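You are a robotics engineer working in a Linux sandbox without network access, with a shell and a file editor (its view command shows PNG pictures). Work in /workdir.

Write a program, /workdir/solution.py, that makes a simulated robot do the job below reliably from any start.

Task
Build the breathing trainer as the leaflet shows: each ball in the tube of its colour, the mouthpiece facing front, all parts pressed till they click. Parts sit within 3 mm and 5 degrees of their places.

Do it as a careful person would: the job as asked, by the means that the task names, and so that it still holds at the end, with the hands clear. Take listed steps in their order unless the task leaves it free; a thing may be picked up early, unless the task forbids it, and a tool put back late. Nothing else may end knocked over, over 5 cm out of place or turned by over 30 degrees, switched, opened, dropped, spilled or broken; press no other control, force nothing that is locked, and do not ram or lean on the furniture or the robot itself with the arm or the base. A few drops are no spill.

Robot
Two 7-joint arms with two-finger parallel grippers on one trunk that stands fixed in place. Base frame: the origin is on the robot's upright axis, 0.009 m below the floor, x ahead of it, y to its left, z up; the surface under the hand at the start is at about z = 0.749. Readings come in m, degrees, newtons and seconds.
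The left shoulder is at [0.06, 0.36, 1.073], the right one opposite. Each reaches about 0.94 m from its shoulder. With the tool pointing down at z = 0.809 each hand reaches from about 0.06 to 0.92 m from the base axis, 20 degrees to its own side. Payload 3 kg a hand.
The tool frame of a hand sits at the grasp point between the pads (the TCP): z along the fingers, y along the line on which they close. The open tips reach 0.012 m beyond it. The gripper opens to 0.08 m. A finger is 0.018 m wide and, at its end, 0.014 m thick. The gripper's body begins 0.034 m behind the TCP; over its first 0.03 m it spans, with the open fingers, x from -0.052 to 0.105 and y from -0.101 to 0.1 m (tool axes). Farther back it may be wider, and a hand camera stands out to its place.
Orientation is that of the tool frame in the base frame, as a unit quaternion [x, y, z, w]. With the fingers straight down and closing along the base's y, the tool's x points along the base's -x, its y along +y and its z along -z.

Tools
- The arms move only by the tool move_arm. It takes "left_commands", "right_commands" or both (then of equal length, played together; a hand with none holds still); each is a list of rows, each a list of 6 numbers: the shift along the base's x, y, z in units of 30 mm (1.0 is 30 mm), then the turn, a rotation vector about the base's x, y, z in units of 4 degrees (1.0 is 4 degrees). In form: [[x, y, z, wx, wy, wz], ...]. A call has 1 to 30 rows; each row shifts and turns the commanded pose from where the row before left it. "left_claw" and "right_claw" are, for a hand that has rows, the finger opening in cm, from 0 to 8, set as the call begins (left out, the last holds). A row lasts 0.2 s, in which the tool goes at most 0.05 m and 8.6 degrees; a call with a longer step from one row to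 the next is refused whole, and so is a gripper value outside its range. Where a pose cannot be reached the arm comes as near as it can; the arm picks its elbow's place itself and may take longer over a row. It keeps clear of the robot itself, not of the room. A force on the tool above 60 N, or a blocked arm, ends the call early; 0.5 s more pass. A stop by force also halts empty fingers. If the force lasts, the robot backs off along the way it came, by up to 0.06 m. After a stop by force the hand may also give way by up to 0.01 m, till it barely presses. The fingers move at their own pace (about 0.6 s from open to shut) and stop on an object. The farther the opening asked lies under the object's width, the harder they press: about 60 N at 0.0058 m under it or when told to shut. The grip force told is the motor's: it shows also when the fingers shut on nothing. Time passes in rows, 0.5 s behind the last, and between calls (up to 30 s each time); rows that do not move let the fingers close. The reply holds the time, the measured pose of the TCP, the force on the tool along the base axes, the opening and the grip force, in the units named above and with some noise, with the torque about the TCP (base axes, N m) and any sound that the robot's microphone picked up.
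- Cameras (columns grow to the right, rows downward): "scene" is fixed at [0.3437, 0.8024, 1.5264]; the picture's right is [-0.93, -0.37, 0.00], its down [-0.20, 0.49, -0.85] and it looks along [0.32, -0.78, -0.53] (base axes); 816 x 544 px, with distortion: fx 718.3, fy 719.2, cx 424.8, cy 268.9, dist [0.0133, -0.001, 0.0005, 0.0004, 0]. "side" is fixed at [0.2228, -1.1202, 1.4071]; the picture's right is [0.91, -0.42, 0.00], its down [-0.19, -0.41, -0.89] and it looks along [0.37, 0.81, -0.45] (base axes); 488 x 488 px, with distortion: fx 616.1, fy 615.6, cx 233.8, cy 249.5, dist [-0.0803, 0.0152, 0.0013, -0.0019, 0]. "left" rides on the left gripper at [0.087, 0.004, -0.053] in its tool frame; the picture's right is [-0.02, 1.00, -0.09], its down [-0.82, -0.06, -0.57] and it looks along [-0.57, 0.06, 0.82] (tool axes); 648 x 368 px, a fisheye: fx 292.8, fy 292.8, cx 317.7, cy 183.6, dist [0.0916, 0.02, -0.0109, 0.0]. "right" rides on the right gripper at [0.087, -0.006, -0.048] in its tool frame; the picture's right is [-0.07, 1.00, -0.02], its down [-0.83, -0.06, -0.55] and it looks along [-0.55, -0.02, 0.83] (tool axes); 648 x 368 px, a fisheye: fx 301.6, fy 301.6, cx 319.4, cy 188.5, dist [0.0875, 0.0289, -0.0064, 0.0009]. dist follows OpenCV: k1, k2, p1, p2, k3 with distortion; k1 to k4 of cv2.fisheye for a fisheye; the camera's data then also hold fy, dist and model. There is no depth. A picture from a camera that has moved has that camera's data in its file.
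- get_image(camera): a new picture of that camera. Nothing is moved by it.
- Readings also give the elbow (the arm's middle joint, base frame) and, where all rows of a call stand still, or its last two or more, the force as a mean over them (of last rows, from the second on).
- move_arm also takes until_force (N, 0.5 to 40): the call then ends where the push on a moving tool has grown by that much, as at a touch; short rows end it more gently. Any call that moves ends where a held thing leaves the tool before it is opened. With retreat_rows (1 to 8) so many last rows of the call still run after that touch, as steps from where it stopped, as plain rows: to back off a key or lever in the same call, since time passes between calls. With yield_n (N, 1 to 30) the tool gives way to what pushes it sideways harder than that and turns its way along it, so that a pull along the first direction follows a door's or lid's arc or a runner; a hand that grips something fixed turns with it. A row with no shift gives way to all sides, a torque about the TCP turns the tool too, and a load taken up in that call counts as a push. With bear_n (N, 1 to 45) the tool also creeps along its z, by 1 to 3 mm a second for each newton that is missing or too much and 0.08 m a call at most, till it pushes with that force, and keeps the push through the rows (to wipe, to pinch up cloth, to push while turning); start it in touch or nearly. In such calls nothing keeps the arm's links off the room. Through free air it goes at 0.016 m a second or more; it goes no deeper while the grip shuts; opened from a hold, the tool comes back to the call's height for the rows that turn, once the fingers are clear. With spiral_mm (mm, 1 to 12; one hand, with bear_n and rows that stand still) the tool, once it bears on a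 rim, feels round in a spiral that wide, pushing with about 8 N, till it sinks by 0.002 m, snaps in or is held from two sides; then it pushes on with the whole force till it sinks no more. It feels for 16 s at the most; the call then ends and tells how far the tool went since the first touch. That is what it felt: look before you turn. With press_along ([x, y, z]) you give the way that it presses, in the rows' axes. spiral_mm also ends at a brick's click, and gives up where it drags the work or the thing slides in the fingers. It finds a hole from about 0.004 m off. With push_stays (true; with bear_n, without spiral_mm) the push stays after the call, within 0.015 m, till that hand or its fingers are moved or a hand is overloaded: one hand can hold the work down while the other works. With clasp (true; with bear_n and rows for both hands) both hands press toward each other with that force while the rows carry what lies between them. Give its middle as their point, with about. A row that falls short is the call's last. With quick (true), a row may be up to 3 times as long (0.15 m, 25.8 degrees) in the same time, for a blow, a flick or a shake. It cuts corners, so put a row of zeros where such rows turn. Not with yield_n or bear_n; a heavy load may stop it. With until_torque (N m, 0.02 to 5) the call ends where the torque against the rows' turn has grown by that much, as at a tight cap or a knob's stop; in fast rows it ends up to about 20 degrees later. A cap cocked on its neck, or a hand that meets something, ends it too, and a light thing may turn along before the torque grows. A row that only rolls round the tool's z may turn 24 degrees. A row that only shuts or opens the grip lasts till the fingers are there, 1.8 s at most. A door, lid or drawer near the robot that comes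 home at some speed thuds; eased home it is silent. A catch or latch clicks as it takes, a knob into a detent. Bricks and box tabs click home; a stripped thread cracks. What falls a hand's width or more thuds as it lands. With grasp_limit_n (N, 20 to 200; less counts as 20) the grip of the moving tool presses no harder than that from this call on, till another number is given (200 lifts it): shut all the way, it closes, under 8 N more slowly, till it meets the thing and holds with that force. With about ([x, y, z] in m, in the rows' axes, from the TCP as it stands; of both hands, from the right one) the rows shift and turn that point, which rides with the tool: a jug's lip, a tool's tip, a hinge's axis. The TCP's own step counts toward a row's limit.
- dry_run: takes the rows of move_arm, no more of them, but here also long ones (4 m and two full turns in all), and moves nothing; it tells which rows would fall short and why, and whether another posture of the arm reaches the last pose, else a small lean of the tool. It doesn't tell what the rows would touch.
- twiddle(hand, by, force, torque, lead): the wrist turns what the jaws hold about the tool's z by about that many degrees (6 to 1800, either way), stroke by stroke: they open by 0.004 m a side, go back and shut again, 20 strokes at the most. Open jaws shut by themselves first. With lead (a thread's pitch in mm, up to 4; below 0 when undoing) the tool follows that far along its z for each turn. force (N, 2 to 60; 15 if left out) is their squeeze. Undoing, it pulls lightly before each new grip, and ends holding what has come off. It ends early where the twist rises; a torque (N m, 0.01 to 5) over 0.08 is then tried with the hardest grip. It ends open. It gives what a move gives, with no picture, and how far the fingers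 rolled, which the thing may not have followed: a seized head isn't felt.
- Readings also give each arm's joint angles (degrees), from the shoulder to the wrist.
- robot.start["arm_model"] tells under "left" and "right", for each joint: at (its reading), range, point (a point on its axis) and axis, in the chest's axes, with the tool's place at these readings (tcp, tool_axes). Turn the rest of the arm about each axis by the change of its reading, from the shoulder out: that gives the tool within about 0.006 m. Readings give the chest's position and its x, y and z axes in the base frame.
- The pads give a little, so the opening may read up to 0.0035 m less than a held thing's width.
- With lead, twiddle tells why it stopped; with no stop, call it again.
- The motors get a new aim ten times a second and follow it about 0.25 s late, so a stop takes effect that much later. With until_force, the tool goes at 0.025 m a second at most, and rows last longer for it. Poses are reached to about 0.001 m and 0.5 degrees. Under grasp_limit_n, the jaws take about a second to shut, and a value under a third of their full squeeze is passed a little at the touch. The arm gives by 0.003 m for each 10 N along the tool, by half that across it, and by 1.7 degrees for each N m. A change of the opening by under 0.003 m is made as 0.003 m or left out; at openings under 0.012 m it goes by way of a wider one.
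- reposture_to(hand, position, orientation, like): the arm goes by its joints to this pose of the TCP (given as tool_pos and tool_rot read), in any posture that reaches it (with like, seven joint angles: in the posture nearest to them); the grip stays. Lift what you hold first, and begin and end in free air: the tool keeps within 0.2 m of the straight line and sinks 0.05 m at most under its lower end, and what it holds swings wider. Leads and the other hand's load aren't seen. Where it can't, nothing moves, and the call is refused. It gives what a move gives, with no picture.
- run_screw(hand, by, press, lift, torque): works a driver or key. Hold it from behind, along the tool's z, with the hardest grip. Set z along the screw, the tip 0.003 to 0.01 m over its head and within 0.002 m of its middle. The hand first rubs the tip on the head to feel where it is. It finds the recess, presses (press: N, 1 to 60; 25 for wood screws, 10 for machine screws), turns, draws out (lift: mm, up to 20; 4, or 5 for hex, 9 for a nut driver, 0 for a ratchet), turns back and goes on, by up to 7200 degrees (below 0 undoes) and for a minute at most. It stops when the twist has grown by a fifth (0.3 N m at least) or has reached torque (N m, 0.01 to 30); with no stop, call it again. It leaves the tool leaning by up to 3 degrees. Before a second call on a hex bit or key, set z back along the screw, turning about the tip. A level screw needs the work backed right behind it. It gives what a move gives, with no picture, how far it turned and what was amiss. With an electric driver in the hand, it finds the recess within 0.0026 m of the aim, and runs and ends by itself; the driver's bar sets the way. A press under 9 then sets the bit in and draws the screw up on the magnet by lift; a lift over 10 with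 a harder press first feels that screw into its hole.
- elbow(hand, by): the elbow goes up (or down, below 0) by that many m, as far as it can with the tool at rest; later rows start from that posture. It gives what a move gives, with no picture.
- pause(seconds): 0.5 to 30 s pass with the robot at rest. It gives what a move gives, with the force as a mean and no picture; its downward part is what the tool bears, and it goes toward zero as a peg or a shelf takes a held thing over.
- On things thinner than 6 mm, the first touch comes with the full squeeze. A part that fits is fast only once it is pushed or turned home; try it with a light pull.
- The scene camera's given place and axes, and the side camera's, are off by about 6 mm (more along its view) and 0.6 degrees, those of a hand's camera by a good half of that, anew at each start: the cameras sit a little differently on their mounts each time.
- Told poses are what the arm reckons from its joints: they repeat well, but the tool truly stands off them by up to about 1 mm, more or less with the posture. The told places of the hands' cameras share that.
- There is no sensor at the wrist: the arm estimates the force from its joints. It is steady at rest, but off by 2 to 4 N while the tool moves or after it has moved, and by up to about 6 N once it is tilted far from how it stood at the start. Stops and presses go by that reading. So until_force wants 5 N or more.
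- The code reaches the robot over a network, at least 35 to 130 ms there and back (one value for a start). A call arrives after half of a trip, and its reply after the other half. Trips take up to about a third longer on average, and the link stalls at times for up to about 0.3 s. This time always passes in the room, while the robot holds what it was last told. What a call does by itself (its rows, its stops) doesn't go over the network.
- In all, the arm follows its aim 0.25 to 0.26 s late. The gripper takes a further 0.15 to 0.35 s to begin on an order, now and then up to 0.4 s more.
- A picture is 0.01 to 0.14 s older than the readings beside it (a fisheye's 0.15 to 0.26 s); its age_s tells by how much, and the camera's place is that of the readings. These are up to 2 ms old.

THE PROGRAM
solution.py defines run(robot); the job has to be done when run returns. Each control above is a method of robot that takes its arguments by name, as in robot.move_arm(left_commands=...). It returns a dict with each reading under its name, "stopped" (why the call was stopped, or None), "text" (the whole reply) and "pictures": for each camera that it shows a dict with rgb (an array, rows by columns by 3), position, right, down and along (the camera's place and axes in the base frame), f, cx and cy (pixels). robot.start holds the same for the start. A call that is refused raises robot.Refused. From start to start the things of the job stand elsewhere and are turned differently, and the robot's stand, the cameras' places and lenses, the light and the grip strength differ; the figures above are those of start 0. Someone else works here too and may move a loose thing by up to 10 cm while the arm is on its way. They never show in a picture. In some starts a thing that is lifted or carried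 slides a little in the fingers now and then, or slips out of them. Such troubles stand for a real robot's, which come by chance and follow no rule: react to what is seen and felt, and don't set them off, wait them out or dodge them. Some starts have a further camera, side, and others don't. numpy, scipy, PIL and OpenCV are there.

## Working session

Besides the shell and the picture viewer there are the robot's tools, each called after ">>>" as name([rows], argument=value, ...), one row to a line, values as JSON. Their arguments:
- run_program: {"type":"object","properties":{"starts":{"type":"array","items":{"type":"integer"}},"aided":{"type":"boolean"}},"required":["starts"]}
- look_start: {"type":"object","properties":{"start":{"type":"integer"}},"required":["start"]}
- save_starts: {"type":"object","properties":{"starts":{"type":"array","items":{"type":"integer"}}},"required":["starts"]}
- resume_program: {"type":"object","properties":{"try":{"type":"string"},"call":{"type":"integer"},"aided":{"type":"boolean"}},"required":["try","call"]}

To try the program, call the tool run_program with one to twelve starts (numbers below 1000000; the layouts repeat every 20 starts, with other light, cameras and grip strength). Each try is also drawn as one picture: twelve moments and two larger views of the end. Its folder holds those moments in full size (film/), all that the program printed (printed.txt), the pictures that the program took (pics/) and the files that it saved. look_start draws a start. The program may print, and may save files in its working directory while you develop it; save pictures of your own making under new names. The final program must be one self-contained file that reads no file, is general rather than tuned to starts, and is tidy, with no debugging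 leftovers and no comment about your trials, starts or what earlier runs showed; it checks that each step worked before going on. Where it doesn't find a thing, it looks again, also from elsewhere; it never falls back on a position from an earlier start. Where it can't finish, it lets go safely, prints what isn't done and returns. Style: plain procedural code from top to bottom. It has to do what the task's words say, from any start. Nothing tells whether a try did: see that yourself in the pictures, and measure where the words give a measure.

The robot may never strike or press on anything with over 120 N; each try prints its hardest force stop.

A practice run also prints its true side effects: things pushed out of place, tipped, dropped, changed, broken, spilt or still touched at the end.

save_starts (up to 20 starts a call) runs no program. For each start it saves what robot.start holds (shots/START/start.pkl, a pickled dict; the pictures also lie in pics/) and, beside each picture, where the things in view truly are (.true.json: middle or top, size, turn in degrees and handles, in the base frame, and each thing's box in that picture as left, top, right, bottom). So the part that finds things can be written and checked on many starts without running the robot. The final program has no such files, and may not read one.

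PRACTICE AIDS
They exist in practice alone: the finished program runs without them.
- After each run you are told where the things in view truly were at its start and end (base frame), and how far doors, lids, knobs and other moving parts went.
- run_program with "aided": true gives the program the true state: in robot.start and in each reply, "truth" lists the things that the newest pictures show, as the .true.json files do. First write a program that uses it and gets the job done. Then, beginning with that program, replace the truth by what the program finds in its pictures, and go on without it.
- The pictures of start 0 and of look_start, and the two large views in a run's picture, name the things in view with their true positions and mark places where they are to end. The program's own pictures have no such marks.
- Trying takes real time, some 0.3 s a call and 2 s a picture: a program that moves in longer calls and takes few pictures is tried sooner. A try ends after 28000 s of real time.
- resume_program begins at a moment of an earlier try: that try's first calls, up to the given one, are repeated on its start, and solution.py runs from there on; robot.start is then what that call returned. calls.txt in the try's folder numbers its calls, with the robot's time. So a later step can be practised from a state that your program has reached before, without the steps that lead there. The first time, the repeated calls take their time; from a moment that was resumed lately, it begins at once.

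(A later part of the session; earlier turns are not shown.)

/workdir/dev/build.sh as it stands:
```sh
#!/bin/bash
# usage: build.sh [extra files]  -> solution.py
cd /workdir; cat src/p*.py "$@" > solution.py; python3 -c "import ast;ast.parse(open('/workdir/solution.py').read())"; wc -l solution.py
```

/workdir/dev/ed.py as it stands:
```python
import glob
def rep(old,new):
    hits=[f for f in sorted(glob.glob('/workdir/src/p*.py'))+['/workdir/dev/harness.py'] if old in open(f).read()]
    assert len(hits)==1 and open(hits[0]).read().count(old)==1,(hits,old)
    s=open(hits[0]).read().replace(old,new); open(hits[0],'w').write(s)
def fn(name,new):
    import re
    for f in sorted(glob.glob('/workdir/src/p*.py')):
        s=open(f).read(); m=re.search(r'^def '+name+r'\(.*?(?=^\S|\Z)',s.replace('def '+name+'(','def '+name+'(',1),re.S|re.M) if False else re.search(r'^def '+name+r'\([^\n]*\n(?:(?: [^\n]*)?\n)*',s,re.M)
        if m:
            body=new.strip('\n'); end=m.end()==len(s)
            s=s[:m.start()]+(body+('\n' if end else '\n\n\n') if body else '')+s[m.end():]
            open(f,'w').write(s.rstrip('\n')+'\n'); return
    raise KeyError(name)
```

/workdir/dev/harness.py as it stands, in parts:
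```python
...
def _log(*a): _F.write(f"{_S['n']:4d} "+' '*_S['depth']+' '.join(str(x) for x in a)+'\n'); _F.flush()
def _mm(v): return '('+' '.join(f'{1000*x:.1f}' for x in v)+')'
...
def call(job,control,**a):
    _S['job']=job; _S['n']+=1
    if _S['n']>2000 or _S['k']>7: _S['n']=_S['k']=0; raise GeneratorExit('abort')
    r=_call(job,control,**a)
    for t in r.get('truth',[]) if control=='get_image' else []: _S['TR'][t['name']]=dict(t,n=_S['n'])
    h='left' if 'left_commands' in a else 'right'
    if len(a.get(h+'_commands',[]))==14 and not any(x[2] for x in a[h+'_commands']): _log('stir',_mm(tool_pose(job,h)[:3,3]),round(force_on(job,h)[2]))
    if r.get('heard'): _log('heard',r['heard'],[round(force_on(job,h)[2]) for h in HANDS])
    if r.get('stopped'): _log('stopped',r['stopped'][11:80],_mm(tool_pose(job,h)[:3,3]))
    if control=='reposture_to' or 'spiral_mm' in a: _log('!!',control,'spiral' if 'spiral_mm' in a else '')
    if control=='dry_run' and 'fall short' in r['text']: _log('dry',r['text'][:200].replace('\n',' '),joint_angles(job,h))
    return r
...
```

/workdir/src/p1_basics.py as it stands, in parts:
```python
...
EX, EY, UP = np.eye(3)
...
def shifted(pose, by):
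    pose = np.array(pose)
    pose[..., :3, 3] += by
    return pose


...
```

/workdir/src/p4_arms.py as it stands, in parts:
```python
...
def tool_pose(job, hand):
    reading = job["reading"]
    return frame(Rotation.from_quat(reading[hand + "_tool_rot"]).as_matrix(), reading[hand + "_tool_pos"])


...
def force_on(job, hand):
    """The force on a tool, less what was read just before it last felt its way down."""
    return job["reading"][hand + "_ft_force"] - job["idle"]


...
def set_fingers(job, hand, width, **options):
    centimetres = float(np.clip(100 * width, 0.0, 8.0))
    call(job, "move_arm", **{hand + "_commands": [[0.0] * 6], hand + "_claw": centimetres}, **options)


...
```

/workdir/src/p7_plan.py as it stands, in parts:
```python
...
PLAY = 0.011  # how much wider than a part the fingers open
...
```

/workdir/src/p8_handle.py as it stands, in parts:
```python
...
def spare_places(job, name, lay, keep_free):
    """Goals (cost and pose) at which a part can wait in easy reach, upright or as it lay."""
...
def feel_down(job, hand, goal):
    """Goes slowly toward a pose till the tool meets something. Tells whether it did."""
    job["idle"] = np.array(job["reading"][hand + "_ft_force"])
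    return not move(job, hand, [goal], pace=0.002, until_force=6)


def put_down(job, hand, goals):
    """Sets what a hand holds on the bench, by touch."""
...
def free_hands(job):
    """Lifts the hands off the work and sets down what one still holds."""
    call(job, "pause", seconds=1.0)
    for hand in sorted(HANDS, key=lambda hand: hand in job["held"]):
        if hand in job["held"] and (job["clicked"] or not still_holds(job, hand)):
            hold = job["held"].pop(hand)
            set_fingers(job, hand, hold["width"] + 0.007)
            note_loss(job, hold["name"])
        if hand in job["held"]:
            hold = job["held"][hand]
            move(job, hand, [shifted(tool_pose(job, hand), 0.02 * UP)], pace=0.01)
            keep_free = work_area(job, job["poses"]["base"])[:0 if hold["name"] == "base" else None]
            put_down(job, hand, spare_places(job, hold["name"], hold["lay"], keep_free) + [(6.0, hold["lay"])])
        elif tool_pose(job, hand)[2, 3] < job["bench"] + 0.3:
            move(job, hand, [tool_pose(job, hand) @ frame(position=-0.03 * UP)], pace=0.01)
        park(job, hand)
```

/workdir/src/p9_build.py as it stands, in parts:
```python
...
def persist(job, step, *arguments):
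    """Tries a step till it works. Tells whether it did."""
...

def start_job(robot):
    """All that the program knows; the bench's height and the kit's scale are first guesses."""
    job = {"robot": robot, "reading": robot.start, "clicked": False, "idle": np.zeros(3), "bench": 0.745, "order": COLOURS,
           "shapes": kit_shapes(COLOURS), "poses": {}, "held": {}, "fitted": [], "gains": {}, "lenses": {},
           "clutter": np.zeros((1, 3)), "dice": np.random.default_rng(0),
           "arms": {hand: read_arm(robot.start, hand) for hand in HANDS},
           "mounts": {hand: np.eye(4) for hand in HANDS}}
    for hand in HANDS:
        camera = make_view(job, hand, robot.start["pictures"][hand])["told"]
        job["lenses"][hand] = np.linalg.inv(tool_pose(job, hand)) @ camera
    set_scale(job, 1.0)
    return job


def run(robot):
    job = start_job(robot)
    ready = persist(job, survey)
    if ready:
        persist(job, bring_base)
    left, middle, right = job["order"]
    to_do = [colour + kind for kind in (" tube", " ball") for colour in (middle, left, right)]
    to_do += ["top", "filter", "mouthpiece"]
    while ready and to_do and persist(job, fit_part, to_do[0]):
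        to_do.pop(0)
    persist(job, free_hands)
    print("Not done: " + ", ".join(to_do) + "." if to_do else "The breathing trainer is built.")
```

```bash
cd /workdir && cat > /tmp/e.py <<'EOF'
exec(open('/workdir/dev/ed.py').read())
rep('''            put_down(job, hand, spare_places(job, hold["name"], hold["lay"], keep_free) + [(6.0, hold["lay"])])
''','''            goals = spare_places(job, hold["name"], hold["lay"], keep_free) + [(6.0, hold["lay"])]
            put_down(job, hand, [(cost + 1.5 * job["dice"].random(), goal) for cost, goal in goals])
''')
rep('''def start_job(robot):''','''def leave(job):
    """Takes the hands off the work; what can't be set down in a good place is lowered where it is."""
    if not persist(job, free_hands):
        for hand in list(job["held"]):
            feel_down(job, hand, shifted(tool_pose(job, hand), -0.3 * UP))
            set_fingers(job, hand, job["held"].pop(hand)["width"] + PLAY)
        persist(job, free_hands)


def start_job(robot):''')
rep('''    persist(job, free_hands)
    print("Not done''','''    leave(job)
    print("Not done''')
rep('''    if len(a.get(h+'_commands',[]))==14 and not any(x[2] for x in a[h+'_commands']): _log('stir',_mm(tool_pose(job,h)[:3,3]),round(force_on(job,h)[2]))
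''','')
EOF
python /tmp/e.py; python dev/lint.py; dev/build.sh dev/harness.py; cat dev/sm.py
```

```text
unused: []
long lines []
2210 solution.py
import sys,glob,re,collections,numpy as np
run=int(sys.argv[1]); ins=collections.defaultdict(list)
for f in sorted(glob.glob(f'/workdir/runs/{run:03d}_*/trace.txt'),key=lambda f:int(f.split('start')[1].split('/')[0])):
    s=f.split('start')[1].split('/')[0]; out=''; last=None
    for l in open(f):
        m=re.search(r'(\d+) +inspect -> (.*) ([\d.]+) at .*err\((.*?)\)',l)
        if m:
            e=np.linalg.norm([float(x) for x in m[4].split()]); ins[m[2].split()[-1]].append((float(m[3]),e,s,m[1]))
        m=re.search(r'(\d+) +measure_hold -> (.*) ([\d.]+) w([\d.]+) f(\d+) err\((.*?)\)( tilt (\d+)/(\d+))?',l)
        if m:
            e=np.linalg.norm([float(x) for x in m[6].split()]); n=m[2]
            if n!=last: out+=f" |{m[1]} {n[0]+n.split()[-1][:2] if ' ' in n else n[:3]}"
            last=n; out+=f" {e:.0f}"+(f"({m[8]}/{m[9]})" if m[7] and abs(int(m[8])-int(m[9]))>1 else '')
        if 'spiral' in l: out+=' S'
        if 'snap' in l: out+=' *'+str(max(eval(l[l.index('['):])))
        if 'insert -> False' in l: out+=' noclick'
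        if 'EXC' in l: out+=' X'
    print(s,out)
for k,v in ins.items():
    g=[x for x in v if x[1]<3]; print(k,len(g),np.percentile([x[0] for x in g],[0,10,50]).round(2),'err',np.percentile([x[1] for x in g],[50,90]).round(1),'wrong',[(x[0],round(x[1]),x[2]+':'+x[3]) for x in sorted(v)[::-1] if x[1]>=3][:5])
```

>>> run_program(starts=[0,1,3,5,7,13], aided=true)

```text
start 0: the program ran to its end; ended at 2133 s after 1347 calls; force stops 0; side effects: none; picture: runs/025_start0/film.png
truly, at the start (base frame, m): trainer base middle [0.822, -0.112, 0.81], turned -15.0 degrees; red ball middle [0.84, -0.305, 0.77], turned 162.0 degrees; yellow ball middle [0.859, -0.341, 0.77], turned 35.0 degrees; green ball middle [0.878, -0.376, 0.77], turned -7.0 degrees; red banded tube middle [0.649, -0.004, 0.804], turned -111.0 degrees; yellow banded tube middle [0.853, 0.072, 0.764], turned 91.0 degrees; green banded tube middle [0.684, 0.056, 0.764], turned -23.0 degrees; trainer top middle [0.613, -0.362, 0.759], turned -80.0 degrees; breath filter middle [0.637, -0.202, 0.774], turned 93.0 degrees; mouthpiece middle [0.74, -0.346, 0.763], turned -98.0 degrees; white dust cap middle [0.641, 0.257, 0.758], turned -70.0 degrees; blue dust cap middle [0.712, 0.224, 0.758], turned -44.0 degrees; burn gel box middle [0.614, -0.625, 0.764], turned -89.0 degrees; grooved post middle [0.793, 0.274, 0.833], turned -82.0 degrees; grooved post middle [0.784, 0.34, 0.833], turned -82.0 degrees; cold pack box middle [0.771, -0.614, 0.778], turned -40.0 degrees
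truly, at the end (base frame, m): trainer base middle [0.673, -0.06, 0.81], turned -105.0 degrees; red ball middle [0.699, -0.021, 0.771], turned 7.0 degrees; yellow ball middle [0.688, -0.064, 0.771], turned 110.0 degrees; green ball middle [0.676, -0.108, 0.771], turned 98.0 degrees; red banded tube middle [0.7, -0.021, 0.815], turned 54.0 degrees; yellow banded tube middle [0.688, -0.064, 0.815], turned -65.0 degrees; green banded tube middle [0.676, -0.108, 0.815], turned -76.0 degrees; trainer top middle [0.698, -0.067, 0.871], turned -105.0 degrees; breath filter middle [0.637, -0.05, 0.8], turned 68.0 degrees; mouthpiece middle [0.628, -0.048, 0.838], turned -102.0 degrees; burn gel box middle [0.614, -0.625, 0.764], turned -89.0 degrees; top sign middle [0.681, 0.572, 0.771], turned -88.0 degrees; eye pad box middle [0.696, 0.707, 0.778], turned -98.0 degrees; cold pack box middle [0.771, -0.614, 0.778], turned -40.0 degrees; eye pad box middle [0.674, 0.788, 0.778], turned -82.0 degrees; brown carton left bottom flap middle [0.701, -0.749, 0.757], turned to 0.0 degrees (shut 90.0, open 0.0)
truly, parts that move: brown carton left bottom flap turns from 90 (shut) to 0 (open) degrees: 0 at the start, 0 to 0 on the way, 0 at the end; brown carton front bottom flap turns from 90 (shut) to 0 (open) degrees: 0 at the start, 0 to 0 on the way, 0 at the end; brown carton left wall turns from 90 (shut) to 0 (open) degrees: 2 at the start, 2 to 2 on the way, 2 at the end
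Setback: there is no way to get at the base.
Setback: there is no way to get at the base.
Setback: the mouthpiece can't be passed on as it is held.
The breathing trainer is built.

start 1: the program ran to its end; ended at 1731 s after 1050 calls; force stops 0; side effects: none; picture: runs/025_start1/film.png
truly, at the start (base frame, m): trainer base middle [0.593, 0.231, 0.809], turned 8.0 degrees; red ball middle [0.709, -0.132, 0.759], turned 155.0 degrees; yellow ball middle [0.793, 0.019, 0.769], turned -90.0 degrees; green ball middle [0.779, -0.021, 0.771], turned 127.0 degrees; red banded tube middle [0.715, 0.218, 0.803], turned -64.0 degrees; yellow banded tube middle [0.808, 0.267, 0.763], turned -142.0 degrees; green banded tube middle [0.787, 0.169, 0.803], turned -50.0 degrees; trainer top middle [0.704, 0.018, 0.757], turned 102.0 degrees; breath filter middle [0.774, -0.288, 0.773], turned 166.0 degrees; mouthpiece middle [0.736, -0.227, 0.761], turned 8.0 degrees; white dust cap middle [0.538, 0.393, 0.756], turned -75.0 degrees; ball holder middle [0.793, -0.024, 0.754], turned -90.0 degrees; grooved post middle [0.66, 0.53, 0.84], turned -92.0 degrees; blue dust cap middle [0.651, 0.427, 0.756], turned -109.0 degrees; blue eye cup middle [0.594, 0.54, 0.768], turned -41.0 degrees; grooved post middle [0.663, 0.603, 0.84], turned -92.0 degrees
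truly, at the end (base frame, m): trainer base middle [0.643, 0.011, 0.809], turned -90.0 degrees; red ball middle [0.658, 0.057, 0.77], turned -45.0 degrees; yellow ball middle [0.658, 0.011, 0.77], turned -120.0 degrees; green ball middle [0.658, -0.035, 0.77], turned 27.0 degrees; red banded tube middle [0.657, 0.057, 0.814], turned 156.0 degrees; yellow banded tube middle [0.658, 0.011, 0.814], turned 20.0 degrees; green banded tube middle [0.658, -0.034, 0.814], turned -158.0 degrees; trainer top middle [0.668, 0.011, 0.871], turned -89.0 degrees; breath filter middle [0.605, 0.011, 0.799], turned -114.0 degrees; mouthpiece middle [0.596, 0.011, 0.837], turned -90.0 degrees; grooved post middle [0.663, 0.603, 0.84], turned -92.0 degrees; grooved post middle [0.66, 0.53, 0.84], turned -92.0 degrees; white eye cup middle [0.583, 0.603, 0.768], turned -75.0 degrees; blue eye cup middle [0.594, 0.54, 0.768], turned -41.0 degrees; picture plate middle [0.71, 0.564, 0.789], turned -92.0 degrees; top sign middle [0.487, 0.731, 0.772], turned -89.0 degrees
truly, parts that move: brown carton left bottom flap turns from 90 (shut) to 0 (open) degrees: 0 at the start, 0 to 0 on the way, 0 at the end; brown carton front bottom flap turns from 90 (shut) to 0 (open) degrees: 0 at the start, 0 to 0 on the way, 0 at the end
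Setback: the left hand was stopped on its way.
Setback: the mouthpiece can't be passed on as it is held.
Setback: the right hand was stopped on its way.
Setback: the left hand was stopped on its way.
The breathing trainer is built.

start 3: the program ran to its end; ended at 1195 s after 782 calls; force stops 0; side effects: none; picture: runs/025_start3/film.png
truly, at the start (base frame, m): trainer base middle [0.821, -0.06, 0.799], turned -10.0 degrees; red ball middle [0.729, -0.257, 0.751], turned 142.0 degrees; yellow ball middle [0.804, -0.199, 0.761], turned 41.0 degrees; green ball middle [0.831, -0.231, 0.761], turned -140.0 degrees; red banded tube middle [0.607, 0.243, 0.755], turned -4.0 degrees; yellow banded tube middle [0.8, 0.086, 0.794], turned -108.0 degrees; green banded tube middle [0.624, 0.094, 0.755], turned 62.0 degrees; trainer top middle [0.608, -0.095, 0.75], turned 117.0 degrees; breath filter middle [0.648, -0.224, 0.765], turned 18.0 degrees; mouthpiece middle [0.826, -0.391, 0.767], turned -47.0 degrees; burn gel box middle [0.601, -0.459, 0.756], turned -56.0 degrees; white dust cap middle [0.574, 0.352, 0.748], turned -69.0 degrees; ball holder middle [0.831, -0.231, 0.746], turned -51.0 degrees; cold pack box middle [0.71, -0.553, 0.759], turned -85.0 degrees; blue eye cup middle [0.574, 0.44, 0.76], turned -146.0 degrees; blue dust cap middle [0.691, 0.375, 0.748], turned -70.0 degrees
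truly, at the end (base frame, m): trainer base middle [0.642, -0.076, 0.799], turned -88.0 degrees; red ball middle [0.654, -0.031, 0.761], turned 175.0 degrees; yellow ball middle [0.656, -0.075, 0.761], turned 12.0 degrees; green ball middle [0.657, -0.119, 0.761], turned -128.0 degrees; red banded tube middle [0.655, -0.031, 0.805], turned 71.0 degrees; yellow banded tube middle [0.656, -0.075, 0.805], turned -157.0 degrees; green banded tube middle [0.658, -0.12, 0.805], turned 81.0 degrees; trainer top middle [0.667, -0.075, 0.86], turned -88.0 degrees; breath filter middle [0.605, -0.077, 0.79], turned -101.0 degrees; mouthpiece middle [0.596, -0.077, 0.826], turned -89.0 degrees; top sign middle [0.611, 0.643, 0.763], turned -86.0 degrees; white eye cup middle [0.624, 0.485, 0.76], turned -88.0 degrees; grooved post middle [0.745, 0.463, 0.825], turned -124.0 degrees; grooved post middle [0.783, 0.519, 0.825], turned -124.0 degrees; burn gel box middle [0.601, -0.459, 0.756], turned -56.0 degrees; blue eye cup middle [0.574, 0.44, 0.76], turned -146.0 degrees
truly, parts that move: brown carton left bottom flap turns from 90 (shut) to 0 (open) degrees: 0 at the start, 0 to 0 on the way, 0 at the end; brown carton left wall turns from 90 (shut) to 0 (open) degrees: 2 at the start, 2 to 2 on the way, 2 at the end; brown carton front bottom flap turns from 90 (shut) to 0 (open) degrees: 0 at the start, 0 to 0 on the way, 0 at the end; brown carton left top flap turns from 90 (shut) to 0 (open) degrees: 0 at the start, 0 to 0 on the way, 0 at the end
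The breathing trainer is built.

start 5: the program ran to its end; ended at 1708 s after 1094 calls; force stops 0; side effects: none; picture: runs/025_start5/film.png
truly, at the start (base frame, m): trainer base middle [0.765, 0.047, 0.794], turned -86.0 degrees; red ball middle [0.794, -0.173, 0.756], turned -3.0 degrees; yellow ball middle [0.806, -0.215, 0.756], turned -153.0 degrees; green ball middle [0.782, -0.13, 0.756], turned 98.0 degrees; red banded tube middle [0.644, -0.126, 0.751], turned -73.0 degrees; yellow banded tube middle [0.769, 0.193, 0.751], turned 33.0 degrees; green banded tube middle [0.586, 0.051, 0.751], turned 117.0 degrees; trainer top middle [0.579, 0.238, 0.746], turned 30.0 degrees; breath filter middle [0.871, 0.059, 0.761], turned 51.0 degrees; mouthpiece middle [0.657, -0.24, 0.762], turned 5.0 degrees; burn gel box middle [0.709, -0.43, 0.752], turned -100.0 degrees; white dust cap middle [0.515, 0.322, 0.745], turned -116.0 degrees; grooved post middle [0.726, 0.448, 0.826], turned -93.0 degrees; blue eye cup middle [0.523, 0.439, 0.757], turned -43.0 degrees; blue dust cap middle [0.627, 0.457, 0.745], turned -79.0 degrees; ball holder middle [0.794, -0.173, 0.743], turned -74.0 degrees
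truly, at the end (base frame, m): trainer base middle [0.644, 0.046, 0.794], turned -91.0 degrees; red ball middle [0.659, 0.089, 0.757], turned 45.0 degrees; yellow ball middle [0.657, 0.045, 0.757], turned 158.0 degrees; green ball middle [0.657, 0.002, 0.757], turned -139.0 degrees; red banded tube middle [0.658, 0.088, 0.799], turned -32.0 degrees; yellow banded tube middle [0.658, 0.046, 0.799], turned -21.0 degrees; green banded tube middle [0.657, 0.003, 0.799], turned 60.0 degrees; trainer top middle [0.668, 0.045, 0.852], turned -91.0 degrees; breath filter middle [0.608, 0.046, 0.784], turned 105.0 degrees; mouthpiece middle [0.6, 0.046, 0.82], turned -90.0 degrees; grooved post middle [0.73, 0.519, 0.826], turned -93.0 degrees; top sign middle [0.494, 0.659, 0.761], turned -33.0 degrees; white eye cup middle [0.575, 0.512, 0.757], turned -91.0 degrees; grooved post middle [0.726, 0.448, 0.826], turned -93.0 degrees; blue eye cup middle [0.523, 0.439, 0.757], turned -43.0 degrees; blue dust cap middle [0.627, 0.457, 0.745], turned -79.0 degrees
truly, parts that move: brown carton front bottom flap turns from 90 (shut) to 0 (open) degrees: 0 at the start, 0 to 0 on the way, 0 at the end; brown carton left bottom flap turns from 90 (shut) to 0 (open) degrees: 0 at the start, 0 to 0 on the way, 0 at the end; brown carton back bottom flap turns from 90 (shut) to 0 (open) degrees: 0 at the start, 0 to 0 on the way, 0 at the end
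Setback: the right hand was stopped on its way.
Setback: the left hand was stopped on its way.
Setback: the left hand was stopped on its way.
The breathing trainer is built.

start 7: the program ran to its end; ended at 2091 s after 1225 calls; force stops 0; side effects: none; picture: runs/025_start7/film.png
truly, at the start (base frame, m): trainer base middle [0.77, -0.184, 0.793], turned 87.0 degrees; red ball middle [0.671, -0.387, 0.748], turned -80.0 degrees; yellow ball middle [0.833, -0.42, 0.759], turned -110.0 degrees; green ball middle [0.843, -0.38, 0.759], turned -98.0 degrees; red banded tube middle [0.64, -0.118, 0.752], turned 165.0 degrees; yellow banded tube middle [0.719, 0.031, 0.752], turned 112.0 degrees; green banded tube middle [0.796, 0.006, 0.789], turned -100.0 degrees; trainer top middle [0.866, 0.001, 0.747], turned -94.0 degrees; breath filter middle [0.56, -0.263, 0.761], turned 3.0 degrees; mouthpiece middle [0.596, -0.427, 0.751], turned 155.0 degrees; white dust cap middle [0.654, 0.236, 0.747], turned -69.0 degrees; blue dust cap middle [0.774, 0.183, 0.747], turned -56.0 degrees; grooved post middle [0.866, 0.139, 0.821], turned -85.0 degrees; blue eye cup middle [0.704, 0.289, 0.759], turned -97.0 degrees; grooved post middle [0.86, 0.204, 0.821], turned -85.0 degrees; burn gel box middle [0.556, -0.615, 0.754], turned -147.0 degrees
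truly, at the end (base frame, m): trainer base middle [0.657, 0.017, 0.793], turned -91.0 degrees; red ball middle [0.672, 0.058, 0.758], turned -42.0 degrees; yellow ball middle [0.67, 0.016, 0.758], turned -120.0 degrees; green ball middle [0.669, -0.024, 0.758], turned -39.0 degrees; red banded tube middle [0.672, 0.058, 0.798], turned 100.0 degrees; yellow banded tube middle [0.671, 0.017, 0.798], turned 14.0 degrees; green banded tube middle [0.67, -0.025, 0.798], turned 11.0 degrees; trainer top middle [0.68, 0.016, 0.85], turned -91.0 degrees; breath filter middle [0.623, 0.018, 0.784], turned 132.0 degrees; mouthpiece middle [0.551, -0.483, 0.751], turned -52.0 degrees; burn gel box middle [0.556, -0.615, 0.754], turned -147.0 degrees; cold pack box middle [0.678, -0.641, 0.755], turned -101.0 degrees; eye pad box middle [0.752, 0.625, 0.772], turned -105.0 degrees; top sign middle [0.699, 0.481, 0.762], turned -95.0 degrees; eye pad box middle [0.74, 0.708, 0.772], turned -89.0 degrees; brown carton left bottom flap middle [0.58, -0.77, 0.747], turned to 0.0 degrees (shut 90.0, open 0.0)
truly, parts that move: brown carton left bottom flap turns from 90 (shut) to 0 (open) degrees: 0 at the start, 0 to 0 on the way, 0 at the end; brown carton front bottom flap turns from 90 (shut) to 0 (open) degrees: 0 at the start, 0 to 0 on the way, 0 at the end
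Setback: the mouthpiece has slid too far to be passed on.
Setback: the mouthpiece has slid too far to be passed on.
Setback: the mouthpiece has slid too far to be passed on.
Setback: the mouthpiece has slid too far to be passed on.
Setback: the mouthpiece has slid too far to be passed on.
Setback: the mouthpiece has slid too far to be passed on.
Not done: mouthpiece.

start 13: the program ran to its end; ended at 1228 s after 833 calls; force stops 0; side effects: none; picture: runs/025_start13/film.png
truly, at the start (base frame, m): trainer base middle [0.726, 0.086, 0.801], turned -72.0 degrees; red ball middle [0.782, -0.09, 0.761], turned 19.0 degrees; yellow ball middle [0.81, -0.177, 0.761], turned -93.0 degrees; green ball middle [0.796, -0.133, 0.761], turned -44.0 degrees; red banded tube middle [0.812, 0.371, 0.757], turned 94.0 degrees; yellow banded tube middle [0.732, 0.326, 0.796], turned -66.0 degrees; green banded tube middle [0.833, 0.197, 0.757], turned 164.0 degrees; trainer top middle [0.639, -0.039, 0.751], turned 117.0 degrees; breath filter middle [0.712, -0.222, 0.766], turned -53.0 degrees; mouthpiece middle [0.883, -0.029, 0.768], turned -88.0 degrees; white dust cap middle [0.531, 0.503, 0.749], turned -49.0 degrees; blue dust cap middle [0.633, 0.434, 0.749], turned -136.0 degrees; blue eye cup middle [0.589, 0.564, 0.761], turned -33.0 degrees; ball holder middle [0.796, -0.133, 0.748], turned -72.0 degrees; burn gel box middle [0.727, -0.339, 0.758], turned -109.0 degrees
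truly, at the end (base frame, m): trainer base middle [0.643, 0.122, 0.801], turned -90.0 degrees; red ball middle [0.656, 0.166, 0.763], turned -72.0 degrees; yellow ball middle [0.656, 0.122, 0.763], turned -35.0 degrees; green ball middle [0.657, 0.078, 0.763], turned 130.0 degrees; red banded tube middle [0.657, 0.166, 0.806], turned 70.0 degrees; yellow banded tube middle [0.657, 0.122, 0.806], turned 26.0 degrees; green banded tube middle [0.657, 0.078, 0.806], turned 80.0 degrees; trainer top middle [0.667, 0.122, 0.861], turned -90.0 degrees; breath filter middle [0.606, 0.122, 0.791], turned -33.0 degrees; mouthpiece middle [0.597, 0.122, 0.828], turned -91.0 degrees; grooved post middle [0.73, 0.575, 0.833], turned -137.0 degrees; blue eye cup middle [0.589, 0.564, 0.761], turned -33.0 degrees; white eye cup middle [0.605, 0.665, 0.761], turned -115.0 degrees; grooved post middle [0.783, 0.624, 0.833], turned -137.0 degrees; white dust cap middle [0.531, 0.503, 0.749], turned -49.0 degrees; top sign middle [0.533, 0.761, 0.764], turned -77.0 degrees
truly, parts that move: brown carton back bottom flap turns from 90 (shut) to 0 (open) degrees: 0 at the start, 0 to 0 on the way, 0 at the end; brown carton right bottom flap turns from 90 (shut) to 0 (open) degrees: -0 at the start, -0 to -0 on the way, -0 at the end; brown carton back wall turns from 90 (shut) to 0 (open) degrees: 178 at the start, 178 to 178 on the way, 178 at the end; brown carton front bottom flap turns from 90 (shut) to 0 (open) degrees: 0 at the start, 0 to 0 on the way, 0 at the end; brown carton left bottom flap turns from 90 (shut) to 0 (open) degrees: 0 at the start, 0 to 0 on the way, 0 at the end
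Setback: the top is no longer where it was.
The breathing trainer is built.
```

```bash
cd /workdir; python dev/sm.py 25; for s in 0 1 3 5 7 13; do echo == $s; grep -E '!!|dry|ALARM|FINAL|NONE|cpu' runs/025_start$s/trace.txt | cut -c1-230; done
```

```text
0  |216 rtu 1 1 |249 bas 1 1 |296 ytu 1 0 1 *22 |380 rtu 1 1 *14 |439 gtu 1 1 *20 |493 yba 0 1 noclick |539 rba 0 1 noclick |585 gba 1 0 noclick |630 top 1 1 *21 |688 fil 1 0 *39 |771 mou 1 1 0 1 0 0 X 1 1 14(112/142) 15(141/168) 15(110/141) 14(142/173) X 1 1 20(103/142) X 20(142/170) 13(118/141) 13(142/165) 16(111/141) 16(142/172) 1 1 1(0/2) *12
1  |221 top 0 0 |257 bas 1 1 |301 ytu 0 1 1 *22 |386 rtu 1 1 *30 |444 gtu 1 1 *18 |501 yba 0 1 noclick |550 rba 0 0 noclick |597 gba 1 0 noclick X |689 top 1 1 *30 |751 fil 0 1 *39 |813 mou 6(120/133) X X 1 0 X 1 1 1 0 1 *8
3  |216 top 1 1 |250 bas 0 0 |298 ytu 1 1 *19 |354 rtu 1 1 *19 |408 gtu 1 1 1 *20 |486 yba 0 1 noclick |531 rba 0 1 noclick |577 gba 0 0 noclick |622 top 1 1 *21 |678 fil 1 1 *7 |730 mou 1 1 *28
5  |291 gtu 0 1 |324 bas 1 1 |367 ytu 1 1 X 1 X *16 |547 rtu 1 0 X 1 1 *19 |684 gtu 1 0 1 *15 |759 yba 1 1 noclick |804 rba 1 1 noclick |850 gba 1 1 noclick |900 top 0 0 *10 |953 fil 1 2 *8 |1009 mou 1 0 noclick *26
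7  |216 ytu 1 0 |255 bas 1 1 |300 ytu 1 1 2 *39 |391 rtu 1 1 1 *41 |489 gtu 2 2 *42 |562 yba 1 1 noclick |610 rba 1 1 noclick |657 gba 1 1 noclick |733 top 1 1 *13 |786 fil 1 1 *26 |847 mou 1 1 X 1 1 3 X 2 1 1 X 1 1 1 X 2 1 1 X 2 1 1 X 2
13  |219 bas 1 2 |262 ytu 1 1 *24 |318 rtu 1 1 *17 |377 gtu 1 2 1 *18 |460 yba 1 1 noclick |507 rba 2 1 noclick |553 gba 0 2 noclick X |654 top 1 1 *16 |719 fil 1 1 0 *23 |789 mou 2 2 *14
tube 23 [0.71 0.72 0.81] err [1.  1.5] wrong []
base 28 [0.63 0.67 0.76] err [0.7 1.7] wrong []
ball 18 [0.74 0.77 0.86] err [0.7 1. ] wrong []
top 12 [0.69 0.73 0.82] err [0.7 1.3] wrong []
filter 6 [0.6  0.6  0.62] err [0.8 1.2] wrong []
mouthpiece 35 [0.56 0.65 0.69] err [0.7 1.3] wrong []
== 0
 366   !! reposture_to 
 747  plan_route -> mouthpiece NONE 
 747   plan_route -> mouthpiece NONE 
 792  plan_route -> mouthpiece NONE 
 792   plan_route -> mouthpiece NONE 
 835  plan_route -> mouthpiece NONE 
 835   plan_route -> mouthpiece NONE 
 881  plan_route -> mouthpiece NONE 
 881   !! EXC in make_room Setback('there is no way to get at the base') ['make_room']
 907  plan_route -> mouthpiece NONE 
 907   plan_route -> mouthpiece NONE 
 954  plan_route -> mouthpiece NONE 
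 954   plan_route -> mouthpiece NONE 
 977    measure_hold -> mouthpiece 0.86 w30.1 f60 err(1.8 -3.7 13.8) tilt 112/142 yaw -129/-130 v1 slid 0.83 ALARM 
 997  plan_route -> mouthpiece NONE 
 997   plan_route -> mouthpiece NONE 
1020    measure_hold -> mouthpiece 0.75 w30.1 f60 err(-1.1 11.3 10.3) tilt 110/141 yaw 9/17 v1 slid 0.72 ALARM 
1044  plan_route -> mouthpiece NONE 
1044   !! EXC in make_room Setback('there is no way to get at the base') ['make_room']
1070  plan_route -> mouthpiece NONE 
1070   plan_route -> mouthpiece NONE 
1113  plan_route -> mouthpiece NONE 
1127    measure_hold -> mouthpiece 0.67 w31.1 f60 err(3.5 5.0 19.5) tilt 103/142 yaw -74/-73 v1 slid 0.64 ALARM 
1127    !! EXC in hand_over Setback("the mouthpiece can't be passed on as it is held") ['hand_over']
1173  plan_route -> mouthpiece NONE 
1173   plan_route -> mouthpiece NONE 
1196    measure_hold -> mouthpiece 0.66 w30.1 f60 err(1.2 0.9 12.7) tilt 118/141 yaw -41/-35 v1 slid 0.63 ALARM 
1219  plan_route -> mouthpiece NONE 
1219   plan_route -> mouthpiece NONE 
1242    measure_hold -> mouthpiece 0.77 w30.1 f60 err(1.9 0.4 15.6) tilt 111/141 yaw -85/-78 v1 slid 0.74 ALARM 
1345  !! reposture_to 
1347 FINAL yellowt(-0.6 0.1 -0.4) tilt 0/0 redtube(-0.9 0.8 -0.4) tilt 0/0 greentu(-0.3 0.5 -0.4) tilt 0/0 yellowb(-0.6 0.1 -0.5) redball(0.1 0.8 -0.5) greenba(-0.3 0.5 -0.5) top(-0.5 0.4 -0.2) tilt 0/0 yaw -105/-105 filter(-0.1 -
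1347 cpu 274
== 1
 444   measure_hold -> green tube 0.78 w29.6 f66 err(0.6 0.2 0.3) tilt 1/1 v1 slid 0.75 ALARM 
 644   !! EXC in pick Setback('the left hand was stopped on its way') ['pick', 'steer']
 813   measure_hold -> mouthpiece 0.93 w30.3 f66 err(-2.1 1.5 5.3) tilt 120/133 yaw 16/8 v1 slid 0.90 ALARM 
 813   !! EXC in hand_over Setback("the mouthpiece can't be passed on as it is held") ['hand_over']
 817   !! EXC in put_down Setback('the right hand was stopped on its way') ['put_down', 'travel', 'follow']
 862   measure_hold -> mouthpiece 0.45 w30.3 f66 err(-0.1 -0.6 0.2) tilt 133/133 yaw -100/-100 v1 slid 0.68 ALARM 
 887    !! EXC in line_up Setback('the left hand was stopped on its way') ['line_up', 'travel', 'follow']
 894  !! reposture_to 
 939  plan_route -> mouthpiece NONE [7s]
1048  !! reposture_to 
1050 FINAL yellowt(0.0 0.0 0.1) tilt 0/0 redtube(1.0 -0.5 0.1) tilt 0/0 greentu(0.0 -0.5 0.1) tilt 0/0 yellowb(0.0 0.0 -0.3) redball(0.0 -0.5 -0.3) greenba(0.0 0.5 -0.3) top(0.6 0.0 -0.4) tilt 0/0 yaw -90/-89 filter(0.4 -0.0 -0.3)
1050 cpu 187
== 3
 678   measure_hold -> filter 0.52 w21.1 f36 err(-0.4 0.3 -0.1) tilt 0/0 v1 slid 0.72 ALARM 
 782 FINAL yellowt(0.6 -0.5 -0.7) tilt 0/0 redtube(0.1 -0.3 -0.7) tilt 0/0 greentu(0.1 0.3 -0.7) tilt 0/0 yellowb(0.6 -0.5 0.1) redball(1.1 -0.3 0.1) greenba(1.1 -0.7 0.1) top(-0.1 -0.1 -0.7) tilt 0/0 yaw -88/-88 filter(0.4 -0.3 -
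 782 cpu 119
== 5
 390    !! EXC in line_up Setback('the right hand was stopped on its way') ['line_up', 'travel', 'follow']
 398  !! reposture_to 
 466    !! EXC in line_up Setback('the left hand was stopped on its way') ['line_up', 'travel', 'follow']
 571    !! EXC in line_up Setback('the left hand was stopped on its way') ['line_up', 'travel', 'follow']
1094 FINAL yellowt(0.1 -0.2 0.1) tilt 0/0 redtube(0.8 0.4 0.1) tilt 0/0 greentu(0.4 0.1 0.1) tilt 0/0 yellowb(1.1 0.8 0.4) redball(-0.2 -0.6 0.4) greenba(0.4 1.1 0.4) top(0.0 0.6 0.2) tilt 0/0 yaw -91/-91 filter(0.7 0.6 0.7) tilt 
1094 cpu 171
== 7
 691  plan_route -> top NONE 
 701   plan_route -> top NONE 
 860   !! EXC in hand_over Setback('the mouthpiece has slid too far to be passed on') ['hand_over']
 881  !! reposture_to 
 930   !! EXC in hand_over Setback('the mouthpiece has slid too far to be passed on') ['hand_over']
 996   !! EXC in hand_over Setback('the mouthpiece has slid too far to be passed on') ['hand_over']
1066   !! EXC in hand_over Setback('the mouthpiece has slid too far to be passed on') ['hand_over']
1135   !! EXC in hand_over Setback('the mouthpiece has slid too far to be passed on') ['hand_over']
1189   measure_hold -> mouthpiece 0.43 w27.6 f42 err(1.2 -0.4 0.0) tilt 133/133 yaw -22/-21 v1 slid 0.54 ALARM 
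1201   !! EXC in hand_over Setback('the mouthpiece has slid too far to be passed on') ['hand_over']
1222  !! reposture_to 
1225 FINAL yellowt(-0.4 -0.2 -0.2) tilt 0/0 redtube(-0.7 -0.1 -0.2) tilt 0/0 greentu(-0.1 0.6 -0.2) tilt 0/0 yellowb(0.6 0.8 -0.4) redball(-0.7 -0.1 -0.4) greenba(0.9 -0.4 -0.4) top(0.2 0.6 -1.0) tilt 0/0 yaw -91/-91 filter(-0.1 -
1225 cpu 262
== 13
 597   !! EXC in pick Setback('the top is no longer where it was') ['pick']
 639   !! reposture_to 
 719   measure_hold -> filter 0.45 w21.0 f53 err(0.3 0.4 -1.2) tilt 0/0 v1 slid 0.66 ALARM 
 724    measure_hold -> filter 0.44 w21.1 f53 err(0.2 -0.3 -1.0) tilt 0/1 v1 slid 0.67 ALARM 
 831  !! reposture_to 
 833 FINAL yellowt(0.6 0.0 0.3) tilt 0/0 redtube(0.6 0.2 0.3) tilt 0/0 greentu(0.6 -0.2 0.3) tilt 0/0 yellowb(1.6 0.0 0.1) redball(1.6 0.2 0.1) greenba(0.6 -0.2 0.1) top(0.9 0.0 0.3) tilt 0/0 yaw -90/-90 filter(0.4 -0.0 0.4) tilt 
 833 cpu 121
```

```bash
cd /workdir && sed -n '/fit_part mouthpiece/,$p' runs/025_start0/trace.txt | grep -vE 'stand_up|move_aside|inspect -> base' | cut -c1-150 | awk 'NR<22 || $1>945 && $1<1000 || $1>1100 && $1<1150 || $1>1240'; echo; awk '$1>=625 && $1<=650 || $1>=790 && $1<=890' runs/025_start1/trace.txt | cut -c1-150
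```

```text
 733 fit_part mouthpiece
 747  inspect -> mouthpiece 0.68 at (716.3 -344.2 778.3) tilt 142 err(0.2 0.4 -0.0) tilt 142/142 yaw -98/-98 
 747  plan_route -> mouthpiece NONE 
 747   plan_route -> mouthpiece NONE 
 757   inspect -> mouthpiece 0.70 at (716.4 -344.2 778.8) tilt 142 err(0.2 0.3 0.3) tilt 142/142 yaw -97/-98 
 757   plan_route -> mouthpiece 1.2 right handover=False at(-0.7 -19.7 30.9) (750.9 -346.7 766.6) lean 6 yaw 173 
 771    measure_hold -> mouthpiece 0.66 w27.3 f60 err(0.9 0.2 0.2) tilt 142/142 yaw -98/-96 v1 slid 0.65  
 771   put_down right
 777    measure_hold -> mouthpiece 0.61 w27.3 f60 err(-0.4 0.7 0.3) tilt 142/142 yaw 7/9 v1 slid 0.59  
 778    stopped row 18 (right hand): the force on the tool changed by as much as was  (694.8 -328.9 766.1)
 792  inspect -> mouthpiece 0.70 at (704.1 -362.8 779.0) tilt 142 err(-0.5 0.0 0.4) tilt 142/142 yaw 8/9 
 792  plan_route -> mouthpiece NONE 
 792   plan_route -> mouthpiece NONE 
 802   inspect -> mouthpiece 0.69 at (703.9 -362.8 778.8) tilt 142 err(-0.5 0.2 0.3) tilt 142/142 yaw 8/9 
 802   plan_route -> mouthpiece 1.7 right handover=False at(0.0 0.0 8.4) (701.9 -358.0 772.3) lean 2 yaw -70 
 815    measure_hold -> mouthpiece 0.60 w30.1 f60 err(-0.3 -0.2 0.0) tilt 142/141 yaw 8/9 v1 slid 0.72  
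 815   put_down right
 820    measure_hold -> mouthpiece 0.60 w30.1 f60 err(-0.7 0.4 -0.1) tilt 141/140 yaw 83/84 v1 slid 0.69  
 821    stopped row 18 (right hand): the force on the tool changed by as much as was  (714.7 -364.4 772.5)
 835  inspect -> mouthpiece 0.68 at (719.3 -363.4 778.8) tilt 141 err(-0.5 0.2 0.4) tilt 141/142 yaw 83/83 
 835  plan_route -> mouthpiece NONE 
 954  inspect -> mouthpiece 0.70 at (675.9 -327.3 778.7) tilt 141 err(0.2 -0.7 0.3) tilt 141/142 yaw -128/-128 
 954  plan_route -> mouthpiece NONE 
 954   plan_route -> mouthpiece NONE 
 964   inspect -> mouthpiece 0.69 at (676.0 -327.1 777.7) tilt 141 err(0.4 -0.6 -0.6) tilt 141/142 yaw -128/-128 
 964   plan_route -> mouthpiece 1.6 right handover=False at(-0.8 -2.8 13.1) (685.5 -331.6 769.3) lean 10 yaw -38 
 977    measure_hold -> mouthpiece 0.86 w30.1 f60 err(1.8 -3.7 13.8) tilt 112/142 yaw -129/-130 v1 slid 0.83 ALARM 
 977   put_down right
 982    measure_hold -> mouthpiece 0.84 w30.1 f60 err(0.1 10.0 10.6) tilt 141/168 yaw 7/6 v1 slid 0.89  
 983    stopped row 10 (right hand): the force on the tool changed by as much as was  (675.0 -346.6 785.9)
 997  inspect -> mouthpiece 0.70 at (672.4 -367.1 778.9) tilt 141 err(-0.3 0.4 0.4) tilt 141/142 yaw 17/16 
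 997  plan_route -> mouthpiece NONE 
 997   plan_route -> mouthpiece NONE 
1113  inspect -> mouthpiece 0.68 at (636.2 -331.6 779.0) tilt 142 err(0.7 0.2 0.5) tilt 142/142 yaw -73/-74 
1113  plan_route -> mouthpiece NONE 
1113   plan_route -> mouthpiece 9.7 right handover=True at(0.0 0.0 8.4) (641.4 -331.4 772.5) lean 13 yaw 17 
1127    measure_hold -> mouthpiece 0.67 w31.1 f60 err(3.5 5.0 19.5) tilt 103/142 yaw -74/-73 v1 slid 0.64 ALARM 
1127   hand_over right
1127    !! EXC in hand_over Setback("the mouthpiece can't be passed on as it is held") ['hand_over']
1127 free_hands 
1129  put_down right
1134   measure_hold -> mouthpiece 0.65 w31.1 f60 err(6.5 14.7 12.1) tilt 142/170 yaw -29/-29 v1 slid 0.70  
1135   stopped row 6 (right hand): the force on the tool changed by as much as was a (623.4 -348.5 796.4)
1242    measure_hold -> mouthpiece 0.77 w30.1 f60 err(1.9 0.4 15.6) tilt 111/141 yaw -85/-78 v1 slid 0.74 ALARM 
1242   put_down right
1247    measure_hold -> mouthpiece 0.90 w30.1 f60 err(1.8 10.2 12.7) tilt 142/172 yaw -3/0 v1 slid 0.81  
1251    stopped row 6 (right hand): the force on the tool changed by as much as was a (595.5 -351.3 791.7)
1265  inspect -> mouthpiece 0.68 at (590.1 -342.6 778.1) tilt 141 err(0.3 -0.1 -0.2) tilt 141/142 yaw -123/-123 
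1265  plan_route -> mouthpiece 14.2 left handover=True at(1.5 -4.6 2.4) (593.6 -346.4 779.3) lean 39 yaw -89 [5s]
1282   measure_hold -> mouthpiece 0.43 w30.1 f60 err(-0.6 0.6 0.5) tilt 143/142 yaw -122/-126 v1 slid 0.42  
1282  hand_over left
1293   measure_hold -> mouthpiece 0.56 w30.1 f60 err(0.1 0.8 0.0) tilt 101/102 yaw 177/178 v2 slid 0.53  
1310    measure_hold -> mouthpiece 0.66 w29.7 f60 err(-0.9 0.7 -0.8) tilt 0/2 yaw -106/-102 v1 slid 0.70  
1310    check_base -> 0.65 n858 err(-0.3 0.5 -0.0) tilt 0/0 yaw -105/-105 
1312   line_up -> right(634.4 -48.8 835.8) lean 30 yaw 164 
1313   stopped row 11 (right hand): the force on the tool changed by as much as was  (634.4 -48.4 841.0)
1319    heard snap [-1, 12]
1323   press -> limit 53 above lowest 3.5 f 0 
1326  insert -> True 
1338  seen_in_seat -> mouthpiece 0.70 off(0.0 -0.5 0.1) 1 err(0.2 -0.0 -0.7) tilt 0/1 yaw -105/-102 
1338 free_hands 
1345  !! reposture_to 
1347 FINAL yellowt(-0.6 0.1 -0.4) tilt 0/0 redtube(-0.9 0.8 -0.4) tilt 0/0 greentu(-0.3 0.5 -0.4) tilt 0/0 yellowb(-0.6 0.1 -0.5) redball(0.1 0.8 -0.5
1347 cpu 274

 633  inspect -> top 0.87 at (780.4 392.1 748.0) tilt 0 err(0.4 0.1 0.5) tilt 0/0 yaw -90/-90 
 633  plan_route -> top 1.1 left handover=False at(-0.0 -0.0 16.2) (780.4 392.1 764.2) lean 20 yaw -90 
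 644   stopped row 4 (left hand): the held thing left the tool; the commanded pose i (780.6 391.9 788.7)
 644   !! EXC in pick Setback('the left hand was stopped on its way') ['pick', 'steer']
 644 free_hands 
 790  seen_in_seat -> filter 0.66 off(-0.0 -0.5 -0.1) 0 err(-0.2 0.0 0.2) tilt 0/0 
 790 fit_part mouthpiece
 800  inspect -> mouthpiece 0.72 at (745.5 -249.8 775.7) tilt 133 err(-0.5 0.4 1.3) tilt 133/133 yaw 7/8 
 800  plan_route -> mouthpiece 7.6 right handover=True at(0.0 0.0 8.4) (741.8 -244.9 769.9) lean 5 yaw 131 
 813   measure_hold -> mouthpiece 0.93 w30.3 f66 err(-2.1 1.5 5.3) tilt 120/133 yaw 16/8 v1 slid 0.90 ALARM 
 813  hand_over right
 813   !! EXC in hand_over Setback("the mouthpiece can't be passed on as it is held") ['hand_over']
 813 free_hands 
 815  put_down right
 817   stopped row 20 (right hand): the held thing left the tool; the commanded pose (664.7 -252.9 799.9)
 817   !! EXC in put_down Setback('the right hand was stopped on its way') ['put_down', 'travel', 'follow']
 817 free_hands 
 834 inspect -> base 0.66 at (642.4 10.5 748.6) tilt 0 err(-0.4 -0.5 0.2) tilt 0/0 yaw -89/-90 [7s]
 834 fit_part mouthpiece
 849  inspect -> mouthpiece 0.64 at (656.5 -259.2 775.7) tilt 133 err(-0.4 -0.2 1.1) tilt 133/133 yaw -101/-99 
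 849  plan_route -> mouthpiece 7.5 right handover=True at(0.0 0.0 8.4) (662.2 -257.0 769.9) lean 4 yaw 23 [9s]
 862   measure_hold -> mouthpiece 0.45 w30.3 f66 err(-0.1 -0.6 0.2) tilt 133/133 yaw -100/-100 v1 slid 0.68 ALARM 
 862  hand_over right
 874   measure_hold -> mouthpiece 0.67 w30.3 f66 err(-0.0 0.5 0.0) tilt 103/103 yaw -22/-22 v2 slid 0.67  
 887    stopped row 20 (left hand): the held thing left the tool; the commanded pose  (620.8 206.0 825.9)
 887    !! EXC in line_up Setback('the left hand was stopped on its way') ['line_up', 'travel', 'follow']
 887 free_hands 
```

```bash
cd /workdir && awk '$1>=350 && $1<=470 || $1>=545 && $1<=575' runs/025_start5/trace.txt | cut -c1-150; echo; awk '$1>=825 && $1<=935' runs/025_start7/trace.txt | cut -c1-150
```

```text
 354  inspect -> yellow tube 0.84 at (811.5 221.4 750.7) tilt 90 err(-0.9 0.1 -0.3) tilt 90/90 
 354  plan_route -> yellow tube 3.1 left handover=True at(0.0 0.0 29.6) (786.7 205.2 750.7) lean 0 yaw -147 
 367   measure_hold -> yellow tube 0.65 w27.4 f34 err(-0.3 0.1 0.5) tilt 89/89 v1 slid 0.79  
 367  hand_over left
 378   measure_hold -> yellow tube 0.75 w27.4 f33 err(-0.1 0.0 0.6) tilt 35/35 v2 slid 0.57  
 390    stopped row 26 (right hand): the held thing left the tool; the commanded pose (623.6 137.6 873.2)
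 390    !! EXC in line_up Setback('the right hand was stopped on its way') ['line_up', 'travel', 'follow']
 390 free_hands 
 398  !! reposture_to 
 411 inspect -> base 0.86 at (640.4 44.5 737.1) tilt 0 err(-0.6 -0.6 -0.1) tilt 0/0 yaw -90/-90 
 411 fit_part yellow tube
 431   search_tumbled -> [0.33, 0.28] 
 451   search_tumbled -> [0.37, 0.33] 
 451  inspect -> yellow tube 0.72 at (607.5 165.9 737.3) tilt 0 err(-0.5 -0.1 0.1) tilt 0/0 [11s]
 451  plan_route -> yellow tube 0.0 left handover=False at(-0.0 -0.0 90.7) (607.5 165.9 828.1) lean 0 yaw -135 [4s]
 464   measure_hold -> yellow tube 0.87 w28.3 f35 err(-0.8 -0.3 0.0) tilt 0/0 v1 slid 0.92  
 466    stopped row 21 (left hand): the held thing left the tool; the commanded pose  (655.1 43.9 901.0)
 466    !! EXC in line_up Setback('the left hand was stopped on its way') ['line_up', 'travel', 'follow']
 466 free_hands 
 547   measure_hold -> red tube 0.85 w27.4 f34 err(-0.6 1.2 -0.1) tilt 91/90 v1 slid 0.84  
 547  hand_over right
 559   measure_hold -> red tube 0.75 w27.4 f34 err(0.2 0.1 0.4) tilt 36/36 v2 slid 0.75  
 571    stopped row 17 (left hand): the held thing left the tool; the commanded pose  (723.2 75.0 874.1)
 571    !! EXC in line_up Setback('the left hand was stopped on its way') ['line_up', 'travel', 'follow']
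 571 free_hands 

 834  inspect -> mouthpiece 0.71 at (601.4 -405.7 764.2) tilt 137 err(0.6 -0.6 0.2) tilt 137/137 yaw 155/155 
 834  plan_route -> mouthpiece 8.8 right handover=True at(-1.7 -2.9 4.0) (601.3 -410.9 763.5) lean 19 yaw -69 [8s]
 847   measure_hold -> mouthpiece 0.43 w27.6 f42 err(-0.5 0.2 0.6) tilt 137/137 yaw 155/157 v1 slid 0.46  
 847  hand_over right
 860   measure_hold -> mouthpiece 0.57 w27.6 f42 err(1.2 -0.1 0.8) tilt 61/61 yaw 64/64 v2 slid 0.60  
 860   !! EXC in hand_over Setback('the mouthpiece has slid too far to be passed on') ['hand_over']
 860 free_hands 
 867  put_down right
 873   measure_hold -> mouthpiece 0.42 w27.6 f42 err(0.3 -0.8 1.1) tilt 137/137 yaw -146/-145 v1 slid 0.48  
 874   stopped row 18 (right hand): the force on the tool changed by as much as was  (589.6 -386.1 763.0)
 881  !! reposture_to 
 894 inspect -> base 0.70 at (657.9 16.9 739.8) tilt 0 err(0.9 -0.0 1.5) tilt 0/0 yaw -91/-91 [7s]
 894 fit_part mouthpiece
 904  inspect -> mouthpiece 0.72 at (581.9 -386.4 763.1) tilt 133 err(1.1 -0.6 0.4) tilt 133/133 yaw -144/-144 
 904  plan_route -> mouthpiece 8.0 right handover=True at(-1.8 -2.1 5.0) (587.0 -388.7 761.8) lean 16 yaw -10 [10s]
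 917   measure_hold -> mouthpiece 0.39 w27.6 f42 err(0.5 -0.9 0.4) tilt 132/133 yaw -143/-143 v1 slid 0.46  
 917  hand_over right
 930   measure_hold -> mouthpiece 0.64 w27.6 f42 err(2.5 -0.7 -0.4) tilt 61/61 yaw 65/65 v2 slid 0.64  
 930   !! EXC in hand_over Setback('the mouthpiece has slid too far to be passed on') ['hand_over']
 930 free_hands 
```

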